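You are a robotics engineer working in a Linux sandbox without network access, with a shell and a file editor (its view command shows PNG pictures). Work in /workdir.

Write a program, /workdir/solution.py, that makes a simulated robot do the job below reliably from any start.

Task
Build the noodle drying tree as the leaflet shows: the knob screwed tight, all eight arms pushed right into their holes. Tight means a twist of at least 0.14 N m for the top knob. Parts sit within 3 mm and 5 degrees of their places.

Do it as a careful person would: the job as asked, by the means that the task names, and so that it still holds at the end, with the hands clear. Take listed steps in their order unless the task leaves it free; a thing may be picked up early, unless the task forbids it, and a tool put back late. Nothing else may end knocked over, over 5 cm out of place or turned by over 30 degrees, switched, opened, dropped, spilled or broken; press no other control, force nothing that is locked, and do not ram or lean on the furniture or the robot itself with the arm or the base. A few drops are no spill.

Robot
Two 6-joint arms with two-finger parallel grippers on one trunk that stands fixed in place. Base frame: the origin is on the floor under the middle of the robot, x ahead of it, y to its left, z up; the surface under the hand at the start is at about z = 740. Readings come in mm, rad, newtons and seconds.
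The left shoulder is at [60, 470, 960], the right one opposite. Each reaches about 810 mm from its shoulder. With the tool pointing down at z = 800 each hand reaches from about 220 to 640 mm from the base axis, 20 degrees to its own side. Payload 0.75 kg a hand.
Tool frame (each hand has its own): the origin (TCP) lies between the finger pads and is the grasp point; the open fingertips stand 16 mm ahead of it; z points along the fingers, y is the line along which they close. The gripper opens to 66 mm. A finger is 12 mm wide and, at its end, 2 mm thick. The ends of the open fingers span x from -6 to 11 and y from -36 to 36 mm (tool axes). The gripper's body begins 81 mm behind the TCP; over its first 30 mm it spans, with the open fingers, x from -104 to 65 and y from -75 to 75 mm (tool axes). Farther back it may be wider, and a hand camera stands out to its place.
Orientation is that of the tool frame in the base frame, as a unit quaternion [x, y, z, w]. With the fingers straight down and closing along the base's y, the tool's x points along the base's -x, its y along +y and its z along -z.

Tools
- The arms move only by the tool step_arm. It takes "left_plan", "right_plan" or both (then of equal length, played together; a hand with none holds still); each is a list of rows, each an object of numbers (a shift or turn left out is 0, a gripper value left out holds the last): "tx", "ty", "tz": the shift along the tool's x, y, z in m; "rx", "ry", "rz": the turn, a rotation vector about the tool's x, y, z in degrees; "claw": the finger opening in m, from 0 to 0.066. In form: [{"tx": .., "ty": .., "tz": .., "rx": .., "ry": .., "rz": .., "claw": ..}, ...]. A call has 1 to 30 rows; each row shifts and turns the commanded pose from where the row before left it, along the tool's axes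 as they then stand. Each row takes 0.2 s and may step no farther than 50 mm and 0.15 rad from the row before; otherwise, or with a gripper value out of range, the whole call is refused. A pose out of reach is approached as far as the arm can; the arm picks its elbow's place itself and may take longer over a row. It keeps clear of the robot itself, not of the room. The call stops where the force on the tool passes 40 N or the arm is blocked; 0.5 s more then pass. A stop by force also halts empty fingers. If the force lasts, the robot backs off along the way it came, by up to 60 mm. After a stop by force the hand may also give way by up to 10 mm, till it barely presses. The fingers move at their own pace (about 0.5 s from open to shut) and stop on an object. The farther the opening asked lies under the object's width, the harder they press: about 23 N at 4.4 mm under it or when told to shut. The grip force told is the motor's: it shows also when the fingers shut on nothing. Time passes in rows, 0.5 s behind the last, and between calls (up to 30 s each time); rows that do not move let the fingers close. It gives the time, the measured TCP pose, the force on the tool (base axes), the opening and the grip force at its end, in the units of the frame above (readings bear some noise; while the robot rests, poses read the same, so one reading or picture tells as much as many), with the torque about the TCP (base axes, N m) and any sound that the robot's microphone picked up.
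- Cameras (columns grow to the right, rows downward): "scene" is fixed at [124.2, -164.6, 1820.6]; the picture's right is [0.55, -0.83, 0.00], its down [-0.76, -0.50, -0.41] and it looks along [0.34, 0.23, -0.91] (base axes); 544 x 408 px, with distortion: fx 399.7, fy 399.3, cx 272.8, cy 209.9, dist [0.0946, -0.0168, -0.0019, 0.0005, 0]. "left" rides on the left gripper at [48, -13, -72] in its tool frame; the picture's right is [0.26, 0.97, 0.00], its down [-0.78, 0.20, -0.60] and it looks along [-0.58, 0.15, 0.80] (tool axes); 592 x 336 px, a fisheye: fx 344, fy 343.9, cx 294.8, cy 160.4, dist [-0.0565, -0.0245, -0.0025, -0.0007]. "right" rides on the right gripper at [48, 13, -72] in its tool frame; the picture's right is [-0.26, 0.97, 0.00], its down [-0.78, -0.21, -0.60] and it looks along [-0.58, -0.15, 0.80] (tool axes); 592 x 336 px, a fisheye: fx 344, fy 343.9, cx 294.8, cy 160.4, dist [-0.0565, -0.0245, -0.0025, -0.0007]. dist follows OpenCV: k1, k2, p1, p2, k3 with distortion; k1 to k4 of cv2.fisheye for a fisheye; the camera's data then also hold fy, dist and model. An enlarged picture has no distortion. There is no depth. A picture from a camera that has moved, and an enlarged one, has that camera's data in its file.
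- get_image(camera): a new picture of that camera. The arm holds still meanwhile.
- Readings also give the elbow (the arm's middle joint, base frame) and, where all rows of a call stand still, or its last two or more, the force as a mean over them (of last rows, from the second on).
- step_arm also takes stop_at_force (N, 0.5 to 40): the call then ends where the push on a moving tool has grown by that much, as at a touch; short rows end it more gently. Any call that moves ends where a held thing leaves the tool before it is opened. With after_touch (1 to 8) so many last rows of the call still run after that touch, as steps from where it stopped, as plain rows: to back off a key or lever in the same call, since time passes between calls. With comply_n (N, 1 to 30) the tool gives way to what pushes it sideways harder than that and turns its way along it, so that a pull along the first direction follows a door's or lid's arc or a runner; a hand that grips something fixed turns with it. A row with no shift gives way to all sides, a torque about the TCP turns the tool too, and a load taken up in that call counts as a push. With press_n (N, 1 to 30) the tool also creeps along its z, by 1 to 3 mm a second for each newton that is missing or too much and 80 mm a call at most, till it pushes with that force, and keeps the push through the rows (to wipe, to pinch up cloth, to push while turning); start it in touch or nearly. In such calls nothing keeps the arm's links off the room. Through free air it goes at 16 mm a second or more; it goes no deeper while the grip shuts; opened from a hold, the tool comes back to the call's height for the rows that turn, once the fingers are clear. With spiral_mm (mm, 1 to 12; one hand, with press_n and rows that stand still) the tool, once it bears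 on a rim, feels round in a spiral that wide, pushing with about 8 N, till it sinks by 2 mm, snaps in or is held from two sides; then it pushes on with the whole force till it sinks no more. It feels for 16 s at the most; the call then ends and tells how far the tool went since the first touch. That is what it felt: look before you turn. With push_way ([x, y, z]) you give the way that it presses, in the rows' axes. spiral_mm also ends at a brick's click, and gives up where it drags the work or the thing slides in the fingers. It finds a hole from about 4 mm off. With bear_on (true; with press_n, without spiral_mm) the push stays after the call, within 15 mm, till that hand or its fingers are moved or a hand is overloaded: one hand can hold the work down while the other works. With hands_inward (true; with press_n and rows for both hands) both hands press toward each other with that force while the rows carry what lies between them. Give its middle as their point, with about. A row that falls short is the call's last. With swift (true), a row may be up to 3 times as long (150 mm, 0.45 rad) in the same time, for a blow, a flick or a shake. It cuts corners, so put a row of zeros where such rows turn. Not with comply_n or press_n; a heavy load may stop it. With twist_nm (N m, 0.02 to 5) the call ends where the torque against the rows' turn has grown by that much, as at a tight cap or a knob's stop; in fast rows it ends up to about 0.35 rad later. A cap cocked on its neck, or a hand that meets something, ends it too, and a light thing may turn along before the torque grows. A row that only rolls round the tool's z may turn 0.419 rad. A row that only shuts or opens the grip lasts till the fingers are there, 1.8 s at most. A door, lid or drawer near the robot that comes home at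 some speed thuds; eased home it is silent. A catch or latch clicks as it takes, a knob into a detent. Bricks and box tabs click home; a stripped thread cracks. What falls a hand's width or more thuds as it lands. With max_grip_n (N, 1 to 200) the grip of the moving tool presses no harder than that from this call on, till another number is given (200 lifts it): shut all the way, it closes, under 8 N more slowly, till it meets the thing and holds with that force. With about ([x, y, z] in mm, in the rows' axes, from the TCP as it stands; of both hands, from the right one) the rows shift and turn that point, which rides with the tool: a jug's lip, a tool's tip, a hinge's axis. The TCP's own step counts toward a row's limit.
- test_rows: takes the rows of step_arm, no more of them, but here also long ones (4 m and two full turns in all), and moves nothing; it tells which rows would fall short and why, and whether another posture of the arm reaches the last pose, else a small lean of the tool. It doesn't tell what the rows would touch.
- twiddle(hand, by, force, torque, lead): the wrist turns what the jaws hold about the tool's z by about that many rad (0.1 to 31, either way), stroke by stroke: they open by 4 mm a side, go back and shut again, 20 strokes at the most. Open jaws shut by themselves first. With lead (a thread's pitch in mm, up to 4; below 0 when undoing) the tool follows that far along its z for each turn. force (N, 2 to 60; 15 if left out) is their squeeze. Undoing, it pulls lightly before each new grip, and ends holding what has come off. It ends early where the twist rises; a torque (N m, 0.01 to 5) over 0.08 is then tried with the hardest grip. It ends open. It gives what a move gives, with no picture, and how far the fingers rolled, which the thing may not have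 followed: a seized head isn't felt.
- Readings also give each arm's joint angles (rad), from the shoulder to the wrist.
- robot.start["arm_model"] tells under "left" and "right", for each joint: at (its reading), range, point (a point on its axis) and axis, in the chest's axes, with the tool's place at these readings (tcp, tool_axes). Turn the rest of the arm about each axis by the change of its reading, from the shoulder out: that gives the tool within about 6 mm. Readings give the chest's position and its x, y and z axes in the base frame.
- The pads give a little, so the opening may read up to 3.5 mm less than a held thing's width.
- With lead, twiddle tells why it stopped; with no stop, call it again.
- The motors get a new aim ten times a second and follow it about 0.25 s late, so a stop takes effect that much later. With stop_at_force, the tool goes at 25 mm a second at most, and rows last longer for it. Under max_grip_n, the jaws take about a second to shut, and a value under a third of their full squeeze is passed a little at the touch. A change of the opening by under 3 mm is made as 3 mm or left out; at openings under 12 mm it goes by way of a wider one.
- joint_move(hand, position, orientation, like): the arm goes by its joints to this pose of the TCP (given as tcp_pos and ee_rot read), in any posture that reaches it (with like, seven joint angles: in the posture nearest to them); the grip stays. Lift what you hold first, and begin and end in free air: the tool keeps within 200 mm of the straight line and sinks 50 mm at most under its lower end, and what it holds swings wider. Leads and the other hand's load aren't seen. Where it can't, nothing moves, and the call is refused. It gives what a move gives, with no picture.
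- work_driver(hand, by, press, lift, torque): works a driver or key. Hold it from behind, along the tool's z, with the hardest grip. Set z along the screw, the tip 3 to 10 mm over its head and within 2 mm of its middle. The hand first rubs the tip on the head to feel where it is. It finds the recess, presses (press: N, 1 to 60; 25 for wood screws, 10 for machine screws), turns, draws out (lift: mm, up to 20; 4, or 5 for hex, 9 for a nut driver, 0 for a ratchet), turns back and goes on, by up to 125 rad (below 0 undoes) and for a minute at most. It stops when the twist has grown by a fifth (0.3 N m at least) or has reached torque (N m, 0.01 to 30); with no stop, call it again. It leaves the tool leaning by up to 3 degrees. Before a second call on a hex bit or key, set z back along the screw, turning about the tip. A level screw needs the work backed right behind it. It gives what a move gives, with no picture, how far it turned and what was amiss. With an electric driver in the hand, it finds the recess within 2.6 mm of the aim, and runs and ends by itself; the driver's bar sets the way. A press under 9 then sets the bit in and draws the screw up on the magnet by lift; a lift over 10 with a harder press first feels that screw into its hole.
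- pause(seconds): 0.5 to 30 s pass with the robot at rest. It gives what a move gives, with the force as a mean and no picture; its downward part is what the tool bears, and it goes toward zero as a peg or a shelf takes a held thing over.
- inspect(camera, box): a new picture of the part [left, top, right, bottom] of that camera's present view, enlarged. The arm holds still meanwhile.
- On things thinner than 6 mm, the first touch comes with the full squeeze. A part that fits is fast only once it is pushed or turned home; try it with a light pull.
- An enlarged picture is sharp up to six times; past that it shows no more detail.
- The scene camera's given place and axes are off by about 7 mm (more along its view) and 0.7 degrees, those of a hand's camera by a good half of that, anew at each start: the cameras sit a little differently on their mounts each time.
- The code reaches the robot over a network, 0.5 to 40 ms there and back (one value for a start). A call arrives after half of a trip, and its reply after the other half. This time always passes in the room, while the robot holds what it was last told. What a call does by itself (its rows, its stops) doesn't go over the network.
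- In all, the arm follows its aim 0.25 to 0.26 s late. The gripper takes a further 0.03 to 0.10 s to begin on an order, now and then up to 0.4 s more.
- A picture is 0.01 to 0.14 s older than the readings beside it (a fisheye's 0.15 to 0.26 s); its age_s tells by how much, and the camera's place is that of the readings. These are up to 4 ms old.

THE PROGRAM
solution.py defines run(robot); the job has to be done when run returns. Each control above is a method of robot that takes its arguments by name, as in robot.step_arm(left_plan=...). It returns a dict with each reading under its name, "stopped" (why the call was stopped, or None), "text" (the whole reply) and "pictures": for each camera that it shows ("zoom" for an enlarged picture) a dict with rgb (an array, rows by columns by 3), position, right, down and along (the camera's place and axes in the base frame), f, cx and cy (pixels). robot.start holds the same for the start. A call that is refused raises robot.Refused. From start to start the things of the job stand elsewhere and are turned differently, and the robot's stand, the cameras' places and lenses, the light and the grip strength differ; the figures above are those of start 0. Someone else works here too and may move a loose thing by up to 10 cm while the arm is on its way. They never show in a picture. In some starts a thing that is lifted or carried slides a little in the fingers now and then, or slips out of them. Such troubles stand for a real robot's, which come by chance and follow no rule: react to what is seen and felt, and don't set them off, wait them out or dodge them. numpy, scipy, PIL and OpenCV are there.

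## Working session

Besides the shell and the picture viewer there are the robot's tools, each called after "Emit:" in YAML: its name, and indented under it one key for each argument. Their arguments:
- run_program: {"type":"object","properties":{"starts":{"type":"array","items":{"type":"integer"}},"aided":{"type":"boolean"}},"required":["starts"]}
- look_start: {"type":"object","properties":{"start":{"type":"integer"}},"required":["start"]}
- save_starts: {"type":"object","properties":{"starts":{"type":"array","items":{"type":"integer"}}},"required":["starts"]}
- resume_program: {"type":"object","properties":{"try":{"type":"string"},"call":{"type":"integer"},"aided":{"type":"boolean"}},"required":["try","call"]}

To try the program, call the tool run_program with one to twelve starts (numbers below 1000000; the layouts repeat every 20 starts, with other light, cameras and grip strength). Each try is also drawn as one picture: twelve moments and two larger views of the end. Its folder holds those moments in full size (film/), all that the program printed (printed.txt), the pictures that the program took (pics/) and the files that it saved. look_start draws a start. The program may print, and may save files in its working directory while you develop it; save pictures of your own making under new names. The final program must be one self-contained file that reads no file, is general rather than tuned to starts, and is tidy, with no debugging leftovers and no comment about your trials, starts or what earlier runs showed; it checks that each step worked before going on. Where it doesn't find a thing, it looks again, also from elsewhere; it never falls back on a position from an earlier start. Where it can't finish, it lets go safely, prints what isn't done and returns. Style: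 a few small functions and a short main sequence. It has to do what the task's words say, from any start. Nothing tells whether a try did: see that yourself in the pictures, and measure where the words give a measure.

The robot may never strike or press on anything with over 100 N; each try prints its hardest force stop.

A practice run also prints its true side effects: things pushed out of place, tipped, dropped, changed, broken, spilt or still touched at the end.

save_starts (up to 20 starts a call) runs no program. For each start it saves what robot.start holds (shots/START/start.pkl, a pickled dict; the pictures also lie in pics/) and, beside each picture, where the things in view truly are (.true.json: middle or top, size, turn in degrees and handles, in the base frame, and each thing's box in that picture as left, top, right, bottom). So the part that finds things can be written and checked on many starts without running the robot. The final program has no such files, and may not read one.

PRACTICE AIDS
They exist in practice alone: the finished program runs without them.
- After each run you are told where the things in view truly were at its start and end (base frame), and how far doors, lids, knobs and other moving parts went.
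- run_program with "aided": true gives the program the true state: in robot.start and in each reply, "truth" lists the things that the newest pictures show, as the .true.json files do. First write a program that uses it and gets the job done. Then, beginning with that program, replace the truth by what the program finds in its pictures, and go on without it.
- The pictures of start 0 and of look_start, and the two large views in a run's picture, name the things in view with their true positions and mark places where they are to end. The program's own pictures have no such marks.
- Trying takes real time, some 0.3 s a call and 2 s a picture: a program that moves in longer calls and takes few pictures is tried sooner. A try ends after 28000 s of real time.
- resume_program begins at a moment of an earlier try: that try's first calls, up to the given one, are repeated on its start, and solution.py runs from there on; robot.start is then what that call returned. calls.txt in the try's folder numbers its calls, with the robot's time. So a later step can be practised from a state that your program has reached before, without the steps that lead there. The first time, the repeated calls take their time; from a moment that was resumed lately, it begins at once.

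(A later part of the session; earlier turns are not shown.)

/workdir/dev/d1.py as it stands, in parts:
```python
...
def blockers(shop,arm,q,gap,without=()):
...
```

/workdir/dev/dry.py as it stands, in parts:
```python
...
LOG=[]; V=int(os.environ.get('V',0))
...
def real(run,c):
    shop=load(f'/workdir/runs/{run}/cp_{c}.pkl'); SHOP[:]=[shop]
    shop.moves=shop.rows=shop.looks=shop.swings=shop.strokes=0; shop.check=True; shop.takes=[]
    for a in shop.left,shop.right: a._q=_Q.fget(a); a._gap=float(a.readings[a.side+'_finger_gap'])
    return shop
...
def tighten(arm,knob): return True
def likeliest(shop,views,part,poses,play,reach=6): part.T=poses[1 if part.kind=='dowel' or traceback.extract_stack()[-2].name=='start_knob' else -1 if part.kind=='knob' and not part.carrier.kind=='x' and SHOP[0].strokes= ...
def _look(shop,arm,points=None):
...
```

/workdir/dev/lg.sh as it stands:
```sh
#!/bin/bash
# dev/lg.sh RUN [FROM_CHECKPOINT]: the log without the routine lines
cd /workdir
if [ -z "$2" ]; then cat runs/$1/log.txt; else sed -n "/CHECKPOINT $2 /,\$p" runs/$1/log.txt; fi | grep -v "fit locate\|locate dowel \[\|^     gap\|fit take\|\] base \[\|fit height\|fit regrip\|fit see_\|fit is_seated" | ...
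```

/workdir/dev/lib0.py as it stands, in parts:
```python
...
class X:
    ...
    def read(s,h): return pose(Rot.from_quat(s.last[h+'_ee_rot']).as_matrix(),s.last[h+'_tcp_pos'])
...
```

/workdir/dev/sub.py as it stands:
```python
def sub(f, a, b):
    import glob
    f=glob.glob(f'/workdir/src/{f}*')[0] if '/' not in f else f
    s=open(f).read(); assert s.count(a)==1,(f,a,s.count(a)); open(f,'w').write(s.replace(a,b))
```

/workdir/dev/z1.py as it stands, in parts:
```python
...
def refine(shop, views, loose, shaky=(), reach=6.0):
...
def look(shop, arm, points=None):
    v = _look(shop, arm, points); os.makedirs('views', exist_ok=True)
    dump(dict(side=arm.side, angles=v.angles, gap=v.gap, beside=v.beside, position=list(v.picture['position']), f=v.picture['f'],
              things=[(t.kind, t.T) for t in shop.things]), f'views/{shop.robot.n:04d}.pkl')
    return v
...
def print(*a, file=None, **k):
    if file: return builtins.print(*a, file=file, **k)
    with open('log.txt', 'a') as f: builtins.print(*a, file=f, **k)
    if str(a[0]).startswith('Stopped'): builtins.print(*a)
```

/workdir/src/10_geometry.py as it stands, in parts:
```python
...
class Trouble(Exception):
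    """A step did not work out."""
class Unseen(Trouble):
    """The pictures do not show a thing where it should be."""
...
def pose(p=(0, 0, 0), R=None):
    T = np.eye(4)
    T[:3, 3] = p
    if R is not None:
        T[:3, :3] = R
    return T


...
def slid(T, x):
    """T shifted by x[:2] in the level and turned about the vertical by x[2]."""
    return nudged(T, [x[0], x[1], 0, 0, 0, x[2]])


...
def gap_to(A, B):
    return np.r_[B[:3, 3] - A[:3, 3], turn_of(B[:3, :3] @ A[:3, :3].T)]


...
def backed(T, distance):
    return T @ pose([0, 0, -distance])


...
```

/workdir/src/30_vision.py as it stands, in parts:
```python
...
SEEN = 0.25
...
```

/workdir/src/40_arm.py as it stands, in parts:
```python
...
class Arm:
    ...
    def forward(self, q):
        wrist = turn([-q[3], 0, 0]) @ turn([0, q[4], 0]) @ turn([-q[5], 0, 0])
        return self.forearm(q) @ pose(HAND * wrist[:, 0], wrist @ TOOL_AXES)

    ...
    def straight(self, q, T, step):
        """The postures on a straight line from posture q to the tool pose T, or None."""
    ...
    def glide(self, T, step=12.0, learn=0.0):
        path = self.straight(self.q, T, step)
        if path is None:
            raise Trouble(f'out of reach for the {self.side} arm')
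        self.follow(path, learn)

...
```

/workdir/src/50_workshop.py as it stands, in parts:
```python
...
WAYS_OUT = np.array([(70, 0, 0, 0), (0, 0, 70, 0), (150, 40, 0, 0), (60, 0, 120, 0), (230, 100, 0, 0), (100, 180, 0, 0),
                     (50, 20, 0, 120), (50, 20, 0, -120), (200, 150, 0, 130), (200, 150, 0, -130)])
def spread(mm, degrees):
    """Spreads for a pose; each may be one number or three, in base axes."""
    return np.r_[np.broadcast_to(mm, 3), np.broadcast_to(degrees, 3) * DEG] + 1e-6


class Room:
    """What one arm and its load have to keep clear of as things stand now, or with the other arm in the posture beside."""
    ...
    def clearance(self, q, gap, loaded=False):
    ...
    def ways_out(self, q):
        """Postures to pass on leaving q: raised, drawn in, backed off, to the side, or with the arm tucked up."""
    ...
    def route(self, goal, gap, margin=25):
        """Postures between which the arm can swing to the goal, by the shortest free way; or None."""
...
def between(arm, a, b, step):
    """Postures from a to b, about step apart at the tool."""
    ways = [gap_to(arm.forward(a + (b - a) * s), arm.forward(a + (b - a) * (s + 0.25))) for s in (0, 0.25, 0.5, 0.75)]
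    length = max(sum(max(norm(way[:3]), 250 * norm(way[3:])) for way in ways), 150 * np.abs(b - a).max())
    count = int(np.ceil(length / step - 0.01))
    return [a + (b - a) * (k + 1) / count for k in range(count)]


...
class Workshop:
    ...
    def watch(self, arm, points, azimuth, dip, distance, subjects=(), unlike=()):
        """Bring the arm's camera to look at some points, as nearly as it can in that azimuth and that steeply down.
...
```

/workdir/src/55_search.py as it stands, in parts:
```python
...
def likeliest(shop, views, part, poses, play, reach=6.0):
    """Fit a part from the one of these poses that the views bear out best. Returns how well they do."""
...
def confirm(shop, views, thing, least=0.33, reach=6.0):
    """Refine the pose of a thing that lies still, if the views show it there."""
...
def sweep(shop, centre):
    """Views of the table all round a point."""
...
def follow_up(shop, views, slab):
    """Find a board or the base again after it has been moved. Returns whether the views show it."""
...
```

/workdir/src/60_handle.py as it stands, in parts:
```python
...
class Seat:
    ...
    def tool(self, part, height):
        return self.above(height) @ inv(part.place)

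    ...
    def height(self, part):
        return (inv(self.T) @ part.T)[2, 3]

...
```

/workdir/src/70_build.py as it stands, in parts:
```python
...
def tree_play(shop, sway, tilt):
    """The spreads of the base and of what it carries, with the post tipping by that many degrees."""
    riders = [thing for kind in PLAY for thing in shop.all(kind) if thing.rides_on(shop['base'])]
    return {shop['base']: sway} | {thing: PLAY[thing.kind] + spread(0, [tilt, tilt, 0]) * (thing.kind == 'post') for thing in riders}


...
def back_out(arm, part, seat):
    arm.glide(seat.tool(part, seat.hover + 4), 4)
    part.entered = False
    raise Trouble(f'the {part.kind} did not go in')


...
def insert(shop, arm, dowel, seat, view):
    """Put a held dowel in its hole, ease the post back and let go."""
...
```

```bash
cd /workdir; python3 - <<'EOF'
import sys; sys.path.insert(0,'dev')
from sub import sub
sub('40', '''OPEN = 66.0
''', '''OPEN = 66.0
# How far the joints stay from their stops: in plans, and in the moves that are then made.
PLANNED_SPARE, LEAST_SPARE = 0.06, 0.015
''')
sub('40', '''    def solve(self, T, near=None):
        """The posture for T within the joints' ranges: the easiest one, or that nearest to near."""
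        low, high = self.limits + self.offset + [[0.06], [-0.06]]
''', '''    def ranges(self, spare=PLANNED_SPARE):
        return self.limits + self.offset + [[spare], [-spare]]

    def solve(self, T, near=None, spare=PLANNED_SPARE):
        """The posture for T within the joints' ranges: the easiest one, or that nearest to near."""
        low, high = self.ranges(spare)
''')
sub('40', '''    def straight(self, q, T, step):''', '''    def straight(self, q, T, step, spare=PLANNED_SPARE):''')
sub('40', '''path[-1]))
            if path[-1] is None or abs(path[-1][4]) < 0.1 or''', '''path[-1], spare))
            if path[-1] is None or abs(path[-1][4]) < 0.04 + spare or''')
sub('40', '''path = self.straight(self.q, T, step)
''', '''path = self.straight(self.q, T, step, LEAST_SPARE)
''')
sub('50', '''        found = [self.arm.solve(pose(shift @ ways) @ T, q) for shift in WAYS_OUT]
        found = [p for p in found if p is not None]
''', '''        found = [self.arm.solve(pose(shift @ ways) @ T, q, spare=-0.5) for shift in WAYS_OUT]
        found = [p.clip(*self.arm.ranges()) for p in found if p is not None]
''')
sub('55', '''    """Look at the base, and search for it if it is not there."""
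    base = shop['base']
''', '''    """Look at the base, and search for it if it is not there. Its upper and lower edges are easily mixed up."""
    base = shop['base']
''')
sub('55', '''    if not confirm(shop, [shop.look(arm, base.corners)], base, 0.5, 10) and not follow_up(shop, sweep(shop, base.at), base):
        raise Trouble('the base is not seen')
''', '''    views, T, steps = [shop.look(arm, base.corners)], base.T, range(-24, 25, 12)
    likeliest(shop, views, base, [slid(T, [x, y, 0]) for x in steps for y in steps], spread([4, 4, 0], [0, 0, 5]), 10)
    if not confirm(shop, views, base, 0.55, 10):
        base.T = T
        if not follow_up(shop, sweep(shop, base.at), base):
            raise Trouble('the base is not seen')
''')
sub('70', '''def measure(shop, views, part, play, sway, shaky=(), tilt=0.0):
    """Fit a part and the tree to the views. The spreads widen if nothing fits."""
    stood = {thing: thing.place for thing in shop.things}
    for scale in (1, 3):
        found = shop.refine(views, tree_play(shop, sway * scale, tilt * scale) | {part: play * scale}, shaky, 6 * scale)
        if found.pop(part) > SEEN and max(found.values()) > SEEN:
            return
        for thing, place in stood.items():
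            thing.place = place
    raise Unseen(f'the {part.kind} or the tree is not seen where it should be')
''', '''def bookmark(things, views):
    """A function that puts the things and the views' cameras back where they are now."""
    places, cameras = [thing.place for thing in things], [view.T for view in views]

    def go_back():
        for thing, place in zip(things, places):
            thing.place = place
        for view, T in zip(views, cameras):
            view.T = T
    return go_back


def measure(shop, views, part, play, sway, shaky=(), tilt=0.0):
    """Fit a part and the tree to the views. A wider search counts where it ends clearly better."""
    start_over, options = bookmark(shop.things, views), []
    for scales, handicap in ([1], 0), ([2.5, 1], 0.12):
        for scale in scales:
            found = shop.refine(views, tree_play(shop, sway * scale, tilt * scale) | {part: play * scale}, shaky, 6 * scale)
        shares = found.pop(part), max(found.values())
        if min(shares) > SEEN:
            options.append((sum(shares) - handicap, bookmark(shop.things, views)))
        start_over()
    if not options:
        raise Unseen(f'the {part.kind} or the tree is not seen where it should be')
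    max(options, key=lambda option: option[0])[1]()
''')
sub('70', '''    arm.glide(seat.tool(part, seat.entry + 6), 3, learn=0.6)
''', '''    arm.glide(seat.tool(part, seat.entry + 6), 3, learn=0.6)
    if seat.height(part) > seat.entry + 13:
        back_out(arm, part, seat)
''')
EOF
grep -n "fit sight.*red hub 0.15" -A3 -B3 runs/098_*/log.txt | cut -c1-220; W=220 dev/lg.sh 098_start78 | grep -v "^\[.*  height" | sed -n '/CHECKPOINT 10 /,$p'
```

```text
runs/098_start63/log.txt-49-[406 t743 c58] take red hub left lean 25 h 11 open 66 at [329.41 243.   759.43]
runs/098_start63/log.txt-50-       fit take red hub 0.50 d [-1.5  -0.42 -0.06] [ 0.05 -0.14  0.05]
runs/098_start63/log.txt-51-     gap 58.9 miss [ 0.02  0.   -0.95] [ 0.03  1.31 -0.08]
runs/098_start63/log.txt:52:       fit sight base 0.00 d [-0.72  0.36 -0.39] [-0.    0.    0.07] | red hub 0.15 d [-1.39  1.33 -1.81] [-2.21 -0.46 -0.34]
runs/098_start63/log.txt-53-       fit sight base 0.00 d [-0.76  0.24 -0.53] [-0.    0.    0.53] | red hub 0.67 d [ -1.5   1.  -13. ] [ 1.19  2.42 -7.24]
runs/098_start63/log.txt-54-       fit see_on_post base 0.00 d [ 1.06 -0.75  0.  ] [-0.    0.   -0.08] | red hub 0.45 d [ 1.05 -0.79  0.93] [ 0.    0.   -0.52]
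runs/098_start63/log.txt-55-[456 t836 c61] seated red hub True [0. 0. 0.]  | TRUE post [345.0, 68.0, 863.0] y-101.0 t0 [748.0, 977.0] | TRUE red hub [346.0, 68.0, 948.0] y-102.0 t0 [936.0, 960.0]
CHECKPOINT 10 at call 743 t=1318 cpu=80
[752 t1339 c81] take dowel right lean 55 h 28 open 25 at [ 463.55 -154.1   762.88]
[771 t1381 c83] take dowel left lean 60 h 57 open 25 at [ 498.77   -1.19 1029.96]
       fit sight base 0.75 d [-0.93 -0.2  -0.16] [-0.    0.    0.12] | dowel 0.90 d [0.29 1.11 0.82] [-0.2   0.17  0.44]
[845 t1509 c89] seated dowel True [ 3.   -0.36  0.12] TRUE h -0.7 dz -3.0 hub [393.0, 56.0, 884.0] y55.0 dowel y55.0 t31 ALL d-35:-0.2 d56:-0.7 YAW dark:-2 red :-1 top :-10
CHECKPOINT 11 at call 845 t=1509 cpu=89
[851 t1523 c89] take dowel right lean 75 h 17 open 25 at [ 466.99 -188.63  762.76]
       fit sight base 0.76 d [ 0.53  0.02 -0.56] [-0.   -0.    0.15] | dowel 0.81 d [ 0.72  0.94 -0.61] [-0.07  0.05 -0.18]
[908 t1606 c94] seated dowel True [3.55 0.72 0.12] TRUE h 0.1 dz -3.0 hub [393.0, 56.0, 884.0] y56.0 dowel y56.0 t3 ALL d-124:0.1 d-35:0.7 d56:-0.7 YAW dark:-1 red :-1 top :-9
CHECKPOINT 12 at call 908 t=1606 cpu=94
[912 t1613 c94] take dowel right lean 75 h 26 open 25 at [ 470.4  -223.75  763.03]
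       fit sight base 0.75 d [0.49 1.29 0.04] [-0.   -0.   -0.25] | dowel 0.90 d [ 0.13  1.75 -0.18] [-0.1  -0.15  0.05]
[990 t1734 c100] seated dowel True [3.78 0.2  1.68] TRUE h 0.4 dz -3.0 hub [393.0, 56.0, 884.0] y54.0 dowel y145.0 t54 ALL d-125:-1.0 d-36:0.4 d54:-0.4 d144:0.4 YAW dark:-3 red :-2 top :-9
CHECKPOINT 13 at call 990 t=1734 cpu=100
[997 t1750 c101] take dowel right lean 90 h -4 open 25 at [ 473.7  -258.7   763.06]
       fit sight base 0.66 d [-2.   -1.08  1.05] [ 0.   -0.   -0.01] | dowel 0.80 d [-0.15  0.41  0.39] [-0.04  0.24  0.08]
[1082 t1879 c107] seated dowel True [ 3.46 -0.44 -0.34] TRUE h -0.6 dz -3.0 hub [392.0, 56.0, 948.0] y-124.0 dowel y-170.0 t72 ALL d-125:-0.2 d-36:0.4 d56:-0.7 d145:1.2 r11:-0.6 YAW dark:-2 red :-1 top :-10
CHECKPOINT 14 at call 1082 t=1879 cpu=107
[1089 t1894 c107] take dowel right lean 75 h 17 open 25 at [ 476.95 -293.77  763.23]
       fit sight base 0.74 d [ 0.82 -0.09 -0.29] [-0.    0.    0.21] | dowel 0.88 d [-0.04  1.44 -0.36] [-0.25 -0.05 -0.5 ]
[1152 t1986 c112] seated dowel True [3.63 0.52 0.37] TRUE h 0.4 dz -3.0 hub [392.0, 57.0, 948.0] y-125.0 dowel y100.0 t18 ALL d-125:-0.2 d-35:-0.2 d56:-0.7 d145:1.2 r-80:0.4 r10:0.2 YAW dark:-2 red :-2 top :-10
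CHECKPOINT 15 at call 1152 t=1986 cpu=112
[1156 t1993 c113] take dowel right lean 62 h 27 open 25 at [ 480.76 -328.58  763.36]
[1171 t2023 c115] take dowel left lean 60 h 57 open 25 at [ 497.71   -1.12 1028.84]
       fit sight base 0.55 d [ 0.15 -1.85 -0.65] [ 0.   -0.    0.16] | dowel 0.88 d [ 0.47 -0.62  1.66] [ 2.45  0.43 -0.01]
[1210 t2091 c117]   press right lean 35 aside 0 strain 0.36
     pressed: before [-0.05  0.43  2.  ] after [0.29 1.63 1.32] F [ 9.  12.1  8.2]
       fit steadying base 0.00 d [0. 0. 0.] [ 0. -0. -0.] | knob 0.29 d [-0.  0. -0.] [ 0. -0. -0.]
     turn to stop
[1255 t2163 c119] seated dowel True [ 4.09 -1.02  2.62] TRUE h 1.4 dz -3.0 hub [393.0, 57.0, 948.0] y-124.0 dowel y-80.0 t3 ALL d-125:0.7 d-36:0.4 d55:-0.2 d145:0.7 r-79:1.5 r10:0.4 r100:1.4 YAW dark:-2 red :-1 top :-10
CHECKPOINT 16 at call 1255 t=2163 cpu=120
[1262 t2178 c120] take dowel right lean 75 h 17 open 25 at [ 483.96 -363.5   763.34]
       fit sight base 0.65 d [-0.74  0.1   0.49] [ 0.   -0.    0.02] | dowel 0.84 d [-0.61  0.54 -0.83] [-0.03  0.15 -0.4 ]
[1295 t2232 c122]   press left lean 35 aside -0 strain 0.33
     pressed: before [0.82 0.25 2.34] after [ 2.97 -2.74 -0.45] F [ 7.4 -7.6 11. ]
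       fit steadying base 0.00 d [ 0. -0.  0.] [-0. -0. -0.] | knob 0.46 d [ 0. -0. -0.] [ 0. -0. -0.]
Trying again: the dowel did not go in.
     at counted>mount>seat_part>insert>back_out
       fit sight base 0.66 d [-0.65 -1.29  0.24] [ 0.    0.   -0.05] | dowel 0.84 d [ 0.09  0.09 -0.16] [ 0.07 -0.29 -0.05]
[1429 t2408 c130]   press left lean 35 aside -0 strain 0.33
     pressed: before [-0.4  -0.03  1.94] after [ 1.35 -2.28 -0.08] F [ 4.9 -5.7 10.2]
       fit steadying base 0.00 d [-0.  0.  0.] [-0.  0. -0.] | knob 0.37 d [ 0. -0.  0.] [ 0. -0.  0.]
     turn to stop
[1479 t2483 c133] seated dowel False [ 4.86 -2.77  4.59] TRUE h 3.3 dz -4.0 hub [394.0, 55.0, 948.0] y-124.0 dowel y10.0 t54 ALL d-123:-0.5 d-35:0.7 d56:-0.7 d146:0.9 r-170:3.3 r-78:1.7 r10:1.4 r100:3.3 YAW dark:-1 red :
[1479 t2483 c133] push home from 4.6
[1479 t2483 c133]   come up dowel left lean 60 h 68
       fit push_home base 0.52 d [-0.58  0.02 -0.01] [0. 0. 0.] | dowel 0.71 d [-0.44 -0.28  0.13] [-0.03  0.09  0.18]
[1484 t2492 c133]   press right lean 35 aside 0 strain 0.36
     pressed: before [ 0.03 -0.26  0.85] after [0.49 0.19 0.53] F [ 9.9 15.9 11.9]
       fit steadying base 0.00 d [0. 0. 0.] [-0.  0.  0.] | knob 0.40 d [0. 0. 0.] [0. 0. 0.]
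     turn to stop
[1527 t2568 c136] seated dowel True [3.71 1.16 1.27] TRUE h -0.3 dz -3.0 hub [394.0, 56.0, 948.0] y-121.0 dowel y15.0 t54 ALL d-124:0.1 d-35:0.7 d56:-0.7 d146:0.9 r-165:-0.3 r-77:3.1 r14:3.4 r103:3.1 YAW dark:-1 red :2 t
CHECKPOINT 17 at call 1527 t=2568 cpu=136
[1535 t2580 c137] seated dowel True [3.69 1.02 1.27] TRUE h -0.3 dz -3.0 hub [394.0, 56.0, 948.0] y-121.0 dowel y15.0 t54 ALL d-124:0.1 d-35:0.7 d56:-0.7 d146:0.9 r-165:-0.3 r-77:3.1 r14:3.4 r103:3.1 YAW dark:-1 red :2 t
CHECKPOINT 18 at call 1535 t=2580 cpu=137
[1543 t2592 c139] seated dowel False [ 6.12 -0.78  4.64] TRUE h 3.1 dz -4.0 hub [394.0, 56.0, 948.0] y-121.0 dowel y-77.0 t4 ALL d-124:0.1 d-35:0.7 d56:-0.7 d146:0.9 r-165:-0.3 r-77:3.1 r14:3.4 r103:3.1 YAW dark:-1 red :
[1543 t2592 c139] push home from 4.6
[1543 t2592 c139]   come up dowel left lean 60 h 35
       fit push_home base 0.84 d [-1.86  0.94 -0.58] [0. 0. 0.] | dowel 0.79 d [-1.45  1.    0.13] [ 0.5   0.11 -0.18]
[1548 t2599 c139]   press right lean 35 aside 0 strain 0.36
     pressed: before [ 0.47 -0.51  1.86] after [1.64 2.93 0.78] F [ 7.1 10.3  9.5]
       fit steadying base 0.00 d [ 0. -0.  0.] [0. 0. 0.] | knob 0.19 d [0. 0. 0.] [ 0. -0.  0.]
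     turn to stop
[1588 t2666 c142] seated dowel True [3.53 0.52 0.36] TRUE h -0.5 dz -3.0 hub [395.0, 56.0, 948.0] y-121.0 dowel y-76.0 t3 ALL d-123:-0.5 d-34:0.9 d57:-0.5 d146:0.9 r-165:1.0 r-75:2.9 r16:2.2 r104:-0.5 YAW dark:0 red :2 t
CHECKPOINT 19 at call 1588 t=2666 cpu=142
[1600 t2689 c144] seated dowel False [4.23 0.65 3.67] TRUE h 2.9 dz -4.0 hub [395.0, 56.0, 948.0] y-121.0 dowel y105.0 t18 ALL d-123:-0.5 d-34:0.9 d57:-0.5 d146:0.9 r-165:1.0 r-75:2.9 r16:2.2 r104:-0.5 YAW dark:0 red :2 
[1600 t2689 c144] push home from 3.7
[1600 t2689 c144]   come up dowel right lean 60 h 35
       fit push_home base 0.76 d [-1.85  0.29 -0.41] [0. 0. 0.] | dowel 0.62 d [-1.69  0.22 -0.51] [0.1  0.02 0.19]
[1605 t2696 c144]   press left lean 35 aside -0 strain 0.33
     pressed: before [-0.01  0.23  1.06] after [ 1.22 -1.38  0.58] F [ 7.4 -7.9  9.9]
       fit steadying base 0.00 d [ 0. -0.  0.] [0. 0. 0.] | knob 0.25 d [ 0.  0. -0.] [-0. -0. -0.]
     turn to stop
[1645 t2761 c148] seated dowel True [2.83 2.29 0.65] TRUE h -1.0 dz -3.0 hub [395.0, 55.0, 948.0] y-121.0 dowel y106.0 t18 ALL d-123:-0.2 d-34:0.9 d57:-0.5 d147:0.4 r-167:1.2 r-74:-1.0 r17:2.5 r104:0.5 YAW dark:0 red :2 
CHECKPOINT 20 at call 1645 t=2761 cpu=148
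[1656 t2785 c149] seated dowel False [3.47 2.9  3.08] TRUE h 2.5 dz -4.0 hub [395.0, 55.0, 948.0] y-121.0 dowel y-163.0 t72 ALL d-123:-0.2 d-34:0.9 d57:-0.5 d147:0.4 r-167:1.2 r-74:-1.0 r17:2.5 r104:0.5 YAW dark:0 red :2
[1656 t2785 c149] push home from 3.1
[1656 t2785 c149]   come up dowel left lean 60 h 42
       fit push_home base 0.75 d [-1.56 -0.   -1.37] [ 0.  0. -0.] | dowel 0.41 d [-1.12 -0.37 -0.83] [ 0.03 -0.12 -0.  ]
[1661 t2794 c150]   press right lean 35 aside -0 strain 0.36
     pressed: before [-0.32  0.17  2.41] after [0.78 2.17 1.36] F [ 8.4 12.2 12.5]
       fit steadying base 0.00 d [-0.  0.  0.] [ 0.  0. -0.] | knob 0.26 d [ 0.  0. -0.] [-0.  0. -0.]
     turn to stop
[1712 t2875 c153] seated dowel True [2.81 1.89 0.31] TRUE h 0.0 dz -3.0 hub [394.0, 56.0, 948.0] y-120.0 dowel y-164.0 t72 ALL d-123:-0.5 d-34:0.9 d57:-0.5 d146:0.9 r-167:2.2 r-74:0.3 r16:0.0 r104:0.5 YAW dark:0 red :3 t
CHECKPOINT 21 at call 1712 t=2875 cpu=153
[1720 t2886 c154] seated dowel True [ 3.94 -0.3   1.66] TRUE h 0.9 dz -3.0 hub [394.0, 56.0, 884.0] y57.0 dowel y146.0 t54 ALL d-123:-0.5 d-34:0.9 d57:-0.5 d146:0.9 r-167:2.2 r-74:0.3 r16:0.0 r104:0.5 YAW dark:0 red :3 t
CHECKPOINT 22 at call 1720 t=2886 cpu=154
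[1732 t2910 c156] seated dowel True [3.46 0.66 0.39] TRUE h -0.5 dz -3.0 hub [394.0, 56.0, 884.0] y57.0 dowel y57.0 t3 ALL d-123:-0.5 d-34:0.9 d57:-0.5 d146:0.9 r-167:2.2 r-74:0.3 r16:0.0 r104:0.5 YAW dark:0 red :3 top :
CHECKPOINT 23 at call 1732 t=2910 cpu=156
[1742 t2931 c158] seated dowel True [ 3.11 -0.46  0.15] TRUE h -0.5 dz -3.0 hub [394.0, 56.0, 884.0] y57.0 dowel y56.0 t36 ALL d-123:-0.5 d-34:0.9 d57:-0.5 d146:0.9 r-167:2.2 r-74:0.3 r16:0.0 r104:0.5 YAW dark:0 red :3 t
CHECKPOINT 24 at call 1742 t=2931 cpu=158
[1750 t2945 c160] seated dowel True [ 3.21 -0.07  1.02] TRUE h 0.9 dz -3.0 hub [394.0, 56.0, 884.0] y57.0 dowel y146.0 t72 ALL d-123:-0.5 d-34:0.9 d57:-0.5 d146:0.9 r-167:2.2 r-74:0.3 r16:0.0 r104:0.5 YAW dark:0 red :3 t
CHECKPOINT 25 at call 1750 t=2945 cpu=160
[1758 t2960 c161] seated dowel False [ 4.27 -2.89  3.15] TRUE h 2.2 dz -4.0 hub [394.0, 56.0, 948.0] y-120.0 dowel y13.0 t54 ALL d-123:-0.5 d-34:0.9 d57:-0.5 d146:0.9 r-167:2.2 r-74:0.3 r16:0.0 r104:0.5 YAW dark:0 red :3
[1758 t2960 c161] push home from 3.2
[1758 t2960 c162]   come up dowel left lean 45 h 58
       fit push_home base 0.62 d [-1.1  -0.37 -1.53] [ 0. -0.  0.] | dowel 0.79 d [-0.82 -0.26  0.22] [-0.29  1.29 -0.06]
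[1763 t2971 c162]   press right lean 35 aside 0 strain 0.36
     pressed: before [ 0.27 -0.33  2.63] after [0.68 1.66 2.07] F [ 8.  11.8 11. ]
       fit steadying base 0.00 d [0. 0. 0.] [0. 0. 0.] | knob 0.25 d [-0.  0.  0.] [ 0.  0. -0.]
     turn to stop
[1805 t3045 c165] seated dowel True [3.6  2.14 0.57] TRUE h 0.0 dz -3.0 hub [395.0, 57.0, 948.0] y-121.0 dowel y16.0 t54 ALL d-123:-0.5 d-34:0.9 d57:-0.5 d146:0.9 r-164:0.0 r-74:0.0 r12:0.8 r105:0.7 YAW dark:0 red :2 top
CHECKPOINT 26 at call 1805 t=3045 cpu=165
[1813 t3057 c166] seated dowel True [3.23 1.32 1.9 ] TRUE h 0.7 dz -3.0 hub [395.0, 57.0, 948.0] y-121.0 dowel y-75.0 t3 ALL d-123:-0.5 d-34:0.9 d57:-0.5 d146:0.9 r-164:0.0 r-74:0.0 r12:0.8 r105:0.7 YAW dark:0 red :2 top
CHECKPOINT 27 at call 1813 t=3057 cpu=166
[1825 t3080 c168] seated dowel True [3.5  1.71 0.53] TRUE h 0.0 dz -3.0 hub [395.0, 57.0, 948.0] y-121.0 dowel y106.0 t18 ALL d-123:-0.5 d-34:0.9 d57:-0.5 d146:0.9 r-164:0.0 r-74:0.0 r12:0.8 r105:0.7 YAW dark:0 red :2 to
CHECKPOINT 28 at call 1825 t=3080 cpu=168
[1835 t3101 c170] seated dowel True [ 3.27 -3.22  2.2 ] TRUE h 0.8 dz -3.0 hub [395.0, 57.0, 948.0] y-121.0 dowel y-169.0 t72 ALL d-123:-0.5 d-34:0.9 d57:-0.5 d146:0.9 r-164:0.0 r-74:0.0 r12:0.8 r105:0.7 YAW dark:0 red :
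CHECKPOINT 29 at call 1835 t=3101 cpu=170
[1843 t3113 c171] seated dowel True [ 3.91 -0.07  1.78] TRUE h 0.9 dz -3.0 hub [394.0, 56.0, 884.0] y57.0 dowel y147.0 t54 ALL d-123:-0.5 d-34:0.9 d57:-0.5 d146:0.9 r-164:0.0 r-74:0.0 r12:0.8 r105:0.7 YAW dark:0 red :2 t
CHECKPOINT 30 at call 1843 t=3113 cpu=171
[1854 t3136 c173] seated dowel True [3.66 0.52 0.15] TRUE h -0.5 dz -3.0 hub [394.0, 56.0, 884.0] y57.0 dowel y57.0 t3 ALL d-123:-0.5 d-34:0.9 d57:-0.5 d146:0.9 r-164:0.0 r-74:0.0 r12:0.8 r105:0.7 YAW dark:0 red :2 top :
CHECKPOINT 31 at call 1854 t=3136 cpu=173
[1864 t3156 c174] seated dowel True [ 2.94 -0.39  0.26] TRUE h -0.5 dz -3.0 hub [394.0, 56.0, 884.0] y57.0 dowel y56.0 t36 ALL d-123:-0.5 d-34:0.9 d57:-0.5 d146:0.9 r-164:0.0 r-74:0.0 r12:0.8 r105:0.7 YAW dark:0 red :2 t
CHECKPOINT 32 at call 1864 t=3156 cpu=174
[1872 t3170 c177] seated dowel True [ 3.15 -0.06  0.48] TRUE h 0.9 dz -3.0 hub [394.0, 56.0, 884.0] y57.0 dowel y146.0 t72 ALL d-123:-0.5 d-34:0.9 d57:-0.5 d146:0.9 r-164:0.0 r-74:0.0 r12:0.8 r105:0.7 YAW dark:0 red :2 t
CHECKPOINT 33 at call 1872 t=3170 cpu=177
[1880 t3185 c179] seated dowel True [3.69 2.25 0.57] TRUE h 0.0 dz -3.0 hub [395.0, 57.0, 948.0] y-121.0 dowel y16.0 t54 ALL d-123:-0.5 d-34:0.9 d57:-0.5 d146:0.9 r-164:0.0 r-74:0.0 r12:0.8 r105:0.7 YAW dark:0 red :2 top
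CHECKPOINT 34 at call 1880 t=3185 cpu=179
[1888 t3197 c180] seated dowel True [3.24 1.39 1.88] TRUE h 0.7 dz -3.0 hub [395.0, 57.0, 948.0] y-121.0 dowel y-75.0 t3 ALL d-123:-0.5 d-34:0.9 d57:-0.5 d146:0.9 r-164:0.0 r-74:0.0 r12:0.8 r105:0.7 YAW dark:0 red :2 top
CHECKPOINT 35 at call 1888 t=3197 cpu=180
[1899 t3219 c182] seated dowel True [3.45 1.66 0.62] TRUE h 0.0 dz -3.0 hub [395.0, 57.0, 948.0] y-121.0 dowel y106.0 t18 ALL d-123:-0.5 d-34:0.9 d57:-0.5 d146:0.9 r-164:0.0 r-74:0.0 r12:0.8 r105:0.7 YAW dark:0 red :2 to
CHECKPOINT 36 at call 1899 t=3219 cpu=182
[1909 t3240 c184] seated dowel True [ 3.19 -3.13  2.09] TRUE h 0.8 dz -3.0 hub [395.0, 57.0, 948.0] y-121.0 dowel y-169.0 t72 ALL d-123:-0.5 d-34:0.9 d57:-0.5 d146:0.9 r-164:0.0 r-74:0.0 r12:0.8 r105:0.7 YAW dark:0 red :
CHECKPOINT 37 at call 1909 t=3240 cpu=184
[1917 t3252 c185] seated dowel True [ 3.88 -0.12  1.87] TRUE h 0.9 dz -3.0 hub [394.0, 56.0, 884.0] y57.0 dowel y147.0 t54 ALL d-123:-0.5 d-34:0.9 d57:-0.5 d146:0.9 r-164:0.0 r-74:0.0 r12:0.8 r105:0.7 YAW dark:0 red :2 t
CHECKPOINT 38 at call 1917 t=3252 cpu=185
[1928 t3275 c187] seated dowel True [3.51 0.65 0.32] TRUE h -0.5 dz -3.0 hub [394.0, 56.0, 884.0] y57.0 dowel y57.0 t3 ALL d-123:-0.5 d-34:0.9 d57:-0.5 d146:0.9 r-164:0.0 r-74:0.0 r12:0.8 r105:0.7 YAW dark:0 red :2 top :
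CHECKPOINT 39 at call 1928 t=3275 cpu=187
[1938 t3296 c188] seated dowel True [ 2.97 -0.55  0.24] TRUE h -0.5 dz -3.0 hub [394.0, 56.0, 884.0] y57.0 dowel y56.0 t36 ALL d-123:-0.5 d-34:0.9 d57:-0.5 d146:0.9 r-164:0.0 r-74:0.0 r12:0.8 r105:0.7 YAW dark:0 red :2 t
CHECKPOINT 40 at call 1938 t=3296 cpu=188
[1946 t3310 c191] seated dowel True [ 3.14 -0.09  0.47] TRUE h 0.9 dz -3.0 hub [394.0, 56.0, 884.0] y57.0 dowel y146.0 t72 ALL d-123:-0.5 d-34:0.9 d57:-0.5 d146:0.9 r-164:0.0 r-74:0.0 r12:0.8 r105:0.7 YAW dark:0 red :2 t
CHECKPOINT 41 at call 1946 t=3310 cpu=191
```

```bash
cd /workdir; cat > /tmp/x.py <<'EOF'
exec(open('/workdir/dev/dry.py').read().split("if __name__")[0])
shop = real('098_start64', 'c1397'); a = shop.left
print('retreat', a.straight(a.q, backed(a.T, 45), 8, LEAST_SPARE) is not None)
try:
    shop.watch(a, [shop['red hub'].at], 0, 70, 290, []); print('escaped', a.q, LOG)
except Trouble as e: print(e)
EOF
python3 /tmp/x.py; time STOP=1 python3 dev/dry.py 2>&1 | cut -c1-230
```

```text
retreat True
no place for the left camera
0: cpu 24 moves 181 looks 38 swings 74 lpo lpo lpo lpo lpo lpo lpo lpo lpo lpo lpo lpo lpo lpo lpo lpo lpo last: ['done post']
   spot [539.44  32.13 756.  ] -> [409.44  82.13 756.  ] L 522 R 653 []
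   1x !!Hopeless('it did not work out in many tries')
1: cpu 55 moves 427 looks 189 swings 191 lpo lkn lpo lpo lpo llo lda lsh lre lwa lkn rdo rdo rdo ldo rdo rdo rdo ldo rdo (45/-0/0.5) rdo (35/-0/0.3) last: ['done last check of the arms']
   spot [533.14  98.33 756.  ] -> [373.14 118.33 756.  ] L 471 R 666 ['knob']
2: cpu 17 moves 178 looks 38 swings 71 lpo rpo rpo rpo rpo rpo rpo rpo rpo rpo rpo rpo rpo rpo rpo rpo rpo last: ['done post']
   spot [446.8  -62.22 756.  ] -> [336.8  -52.22 756.  ] L 591 R 501 []
   1x !!Hopeless('it did not work out in many tries')
3: cpu 18 moves 181 looks 38 swings 74 lpo lpo lpo lpo lpo lpo lpo lpo lpo lpo lpo lpo lpo lpo lpo lpo lpo last: ['done post']
   spot [414.43  52.74 756.  ] -> [334.43  62.74 756.  ] L 491 R 599 []
   1x !!Hopeless('it did not work out in many tries')
4: cpu 21 moves 179 looks 38 swings 72 lpo lpo lpo lpo lpo lpo lpo lpo lpo lpo lpo lpo lpo lpo lpo lpo lpo last: ['done post']
   spot [455.26  60.26 756.  ] -> [335.26  70.26 756.  ] L 485 R 606 []
   1x !!Hopeless('it did not work out in many tries')
5: cpu 50 moves 399 looks 185 swings 183 lpo rpo rpo llo lda lsh lre lwa lkn rkn rdo rdo rdo rdo rdo rdo rdo (35/0/0.4) rdo (45/-30/0.5) last: ['done last check of the arms']
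   spot [467.14 -95.6  756.  ] -> [377.14 -75.6  756.  ] L 631 R 506 []
6: cpu 15 moves 179 looks 38 swings 72 lpo lpo lpo lpo lpo lpo lpo lpo lpo lpo lpo lpo lpo lpo lpo lpo lpo last: ['done post']
   spot [485.52  41.15 756.  ] -> [385.52 101.15 756.  ] L 492 R 657 []
   1x !!Hopeless('it did not work out in many tries')
7: cpu 18 moves 179 looks 38 swings 73 lpo rpo rpo rpo rpo rpo rpo rpo rpo rpo rpo rpo rpo rpo rpo rpo rpo last: ['done post']
   spot [555.28 -32.18 756.  ] -> [355.28 -62.18 756.  ] L 609 R 503 []
   1x !!Hopeless('it did not work out in many tries')
8: cpu 18 moves 178 looks 38 swings 71 lpo rpo rpo rpo rpo rpo rpo rpo rpo rpo rpo rpo rpo rpo rpo rpo rpo last: ['done post']
   spot [ 471.88 -116.81  756.  ] -> [371.88 -76.81 756.  ] L 629 R 502 []
   1x !!Hopeless('it did not work out in many tries')
9: cpu 15 moves 179 looks 38 swings 72 lpo lpo lpo lpo lpo lpo lpo lpo lpo lpo lpo lpo lpo lpo lpo lpo lpo last: ['done post']
   spot [455.88  -6.66 756.  ] -> [335.88  23.34 756.  ] L 525 R 565 []
   1x !!Hopeless('it did not work out in many tries')
10: cpu 22 moves 156 looks 38 swings 50 lpo lpo lpo lpo lpo lpo lpo lpo lpo lpo lpo lpo lpo lpo lpo lpo lpo last: ['done post']
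   spot [426.67  -2.59 756.  ] -> [346.67  67.41 756.  ] L 494 R 609 []
   1x !!Hopeless('it did not work out in many tries')
11: cpu 15 moves 179 looks 38 swings 72 lpo lpo lpo lpo lpo lpo lpo lpo lpo lpo lpo lpo lpo lpo lpo lpo lpo last: ['done post']
   spot [434.12 -21.74 756.  ] -> [334.12  38.26 756.  ] L 511 R 577 []
   1x !!Hopeless('it did not work out in many tries')
12: cpu 15 moves 179 looks 38 swings 72 lpo lpo lpo lpo lpo lpo lpo lpo lpo lpo lpo lpo lpo lpo lpo lpo lpo last: ['done post']
   spot [565.7    9.78 756.  ] -> [375.7   59.78 756.  ] L 518 R 617 []
   1x !!Hopeless('it did not work out in many tries')
13: cpu 16 moves 179 looks 38 swings 72 lpo lpo lpo lpo lpo lpo lpo lpo lpo lpo lpo lpo lpo lpo lpo lpo lpo last: ['done post']
   spot [475.75  11.97 756.  ] -> [365.75  41.97 756.  ] L 526 R 596 []
   1x !!Hopeless('it did not work out in many tries')
14: cpu 18 moves 179 looks 38 swings 72 lpo lpo lpo lpo lpo lpo lpo lpo lpo lpo lpo lpo lpo lpo lpo lpo lpo last: ['done post']
   spot [484.58  -4.12 756.  ] -> [374.58  55.88 756.  ] L 520 R 613 []
   1x !!Hopeless('it did not work out in many tries')
15: cpu 18 moves 179 looks 38 swings 72 lpo lpo lpo lpo lpo lpo lpo lpo lpo lpo lpo lpo lpo lpo lpo lpo lpo last: ['done post']
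   spot [402.07   8.97 756.  ] -> [342.07  48.97 756.  ] L 507 R 591 []
   1x !!Hopeless('it did not work out in many tries')
16: cpu 68 moves 143 looks 52 swings 64 lpo lpo llo lda lsh lre lwa last: ['done washer']
   spot [477.14  14.31 756.  ] -> [387.14  54.31 756.  ] L 529 R 618 []
   1x !Trying again: no hand can take the knob.
   1x !  at mount>fetch>pick>choose_hand
   1x !!Hopeless('stop')
17: cpu 16 moves 179 looks 38 swings 72 lpo lpo lpo lpo lpo lpo lpo lpo lpo lpo lpo lpo lpo lpo lpo lpo lpo last: ['done post']
   spot [493.66  50.33 756.  ] -> [413.66  80.33 756.  ] L 526 R 654 []
   1x !!Hopeless('it did not work out in many tries')
18: cpu 19 moves 181 looks 38 swings 74 lpo lpo lpo lpo lpo lpo lpo lpo lpo lpo lpo lpo lpo lpo lpo lpo lpo last: ['done post']
   spot [456.71   8.21 756.  ] -> [376.71  58.21 756.  ] L 519 R 616 []
   1x !!Hopeless('it did not work out in many tries')
19: cpu 18 moves 182 looks 38 swings 75 lpo rpo rpo rpo rpo rpo rpo rpo rpo rpo rpo rpo rpo rpo rpo rpo rpo last: ['done post']
   spot [417.31 -64.31 756.  ] -> [337.31 -54.31 756.  ] L 593 R 500 []
   1x !!Hopeless('it did not work out in many tries')
real	4m5.130s
user	7m52.567s
sys	0m3.623s
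```

```bash
cd /workdir; python3 - <<'EOF'
import sys; sys.path.insert(0,'dev')
from sub import sub
sub('/workdir/dev/dry.py', "def likeliest(shop,views,part,poses,play,reach=6): part.T=poses[1 if", "def likeliest(shop,views,part,poses,play,reach=6): part.T=poses[12 if part.kind=='base' else 1 if")
EOF
cat > /tmp/x.py <<'EOF'
exec(open('/workdir/dev/d1.py').read())
shop = real('098_start64', 'c1397'); a = shop.left; room = Room(shop, a)
print('here', room.clearance(a.q, a.gap), blockers(shop, a, a.q, a.gap), shop.right.q, shop.right.T[:3,3])
for p in room.ways_out(a.q):
    print(p, gap_to(a.T, a.forward(p))[:3], [round(float(room.clearance(s, a.gap)), 1) for s in between(a, a.q, p, 20)])
print(room.route(a.rest, a.gap, 3))
EOF
python3 /tmp/x.py
```

```text
here 9.737245190395583 [] [ 0.7  -0.48  2.19 -0.    1.2   0.01] [ 255.47 -637.76 1020.29]
[ 0.51  0.72  0.85  0.72  2.12 -1.02] [ 2.56 -3.29 68.15] [2.0, 10.9, 21.2, 30.0]
[ 0.49  0.55  0.89  0.78  2.12 -0.92] [-13.7    6.78 141.79] [1.4, 10.2, 23.6, 30.0, 30.0, 30.0, 30.0, 30.0]
[ 0.46  0.35  0.94  0.87  2.12 -0.8 ] [-43.34  26.44 220.67] [1.7, 11.6, 26.6, 30.0, 30.0, 30.0, 30.0, 30.0, 30.0, 30.0, 30.0, 30.0]
[ 0.39  0.08  1.77  0.56  2.01 -1.31] [-130.47  124.    100.  ] [-1.3, 8.8, 23.9, 30.0, 30.0, 30.0, 30.0, 30.0, 30.0, 30.0, 30.0]
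[ 0.73  0.57  1.19  0.76  1.86 -0.97] [-97.16 -73.21  50.  ] [0.4, -3.3, 2.4, 3.1, 0.1, -6.7, 0.4]
[ 0.3   0.86  0.66  0.62  2.12 -1.19] [94.85 78.19 32.09] [11.4, 9.0, 15.7, 26.6, 30.0, 30.0, 30.0]
[ 0.75  0.06  1.45  0.84  2.03 -0.77] [-198.29    9.1   200.  ] [-0.9, 11.3, 26.9, 30.0, 30.0, 30.0, 30.0, 30.0, 30.0, 30.0, 30.0, 30.0, 30.0, 30.0, 30.0]
[ 0.15  0.37  1.01  0.59  2.12 -1.25] [ 40.73 158.19 166.96] [3.0, 11.0, 22.1, 30.0, 30.0, 30.0, 30.0, 30.0, 30.0, 30.0, 30.0, 30.0]
[ 0.51 -0.35  1.5   0.65  1.99 -1.17] [-193.71  107.85  269.71] [-0.6, 15.2, 30.0, 30.0, 30.0, 30.0, 30.0, 30.0, 30.0, 30.0, 30.0, 30.0, 30.0, 30.0, 30.0, 30.0, 30.0, 30.0, 30.0]
[ 0.11 -0.35  1.5   0.65  1.99 -1.17] [-125.84  174.59  270.11] [1.9, 14.3, 30.0, 30.0, 30.0, 30.0, 30.0, 30.0, 30.0, 30.0, 30.0, 30.0, 30.0, 30.0, 30.0, 30.0, 30.0, 30.0, 30.0]
[ 0.91 -0.35  1.5   0.65  1.99 -1.17] [-282.21   72.81  269.32] [-1.2, 13.2, 29.7, 30.0, 30.0, 30.0, 30.0, 30.0, 30.0, 30.0, 30.0, 30.0, 30.0, 30.0, 30.0, 30.0, 30.0, 30.0, 30.0, 30.0, 30.0]
[array([ 0.51,  0.76,  1.02,  0.65,  1.99, -1.17]), array([-0.7, -0.5,  2.2,  0. ,  1.2,  0. ])]
```

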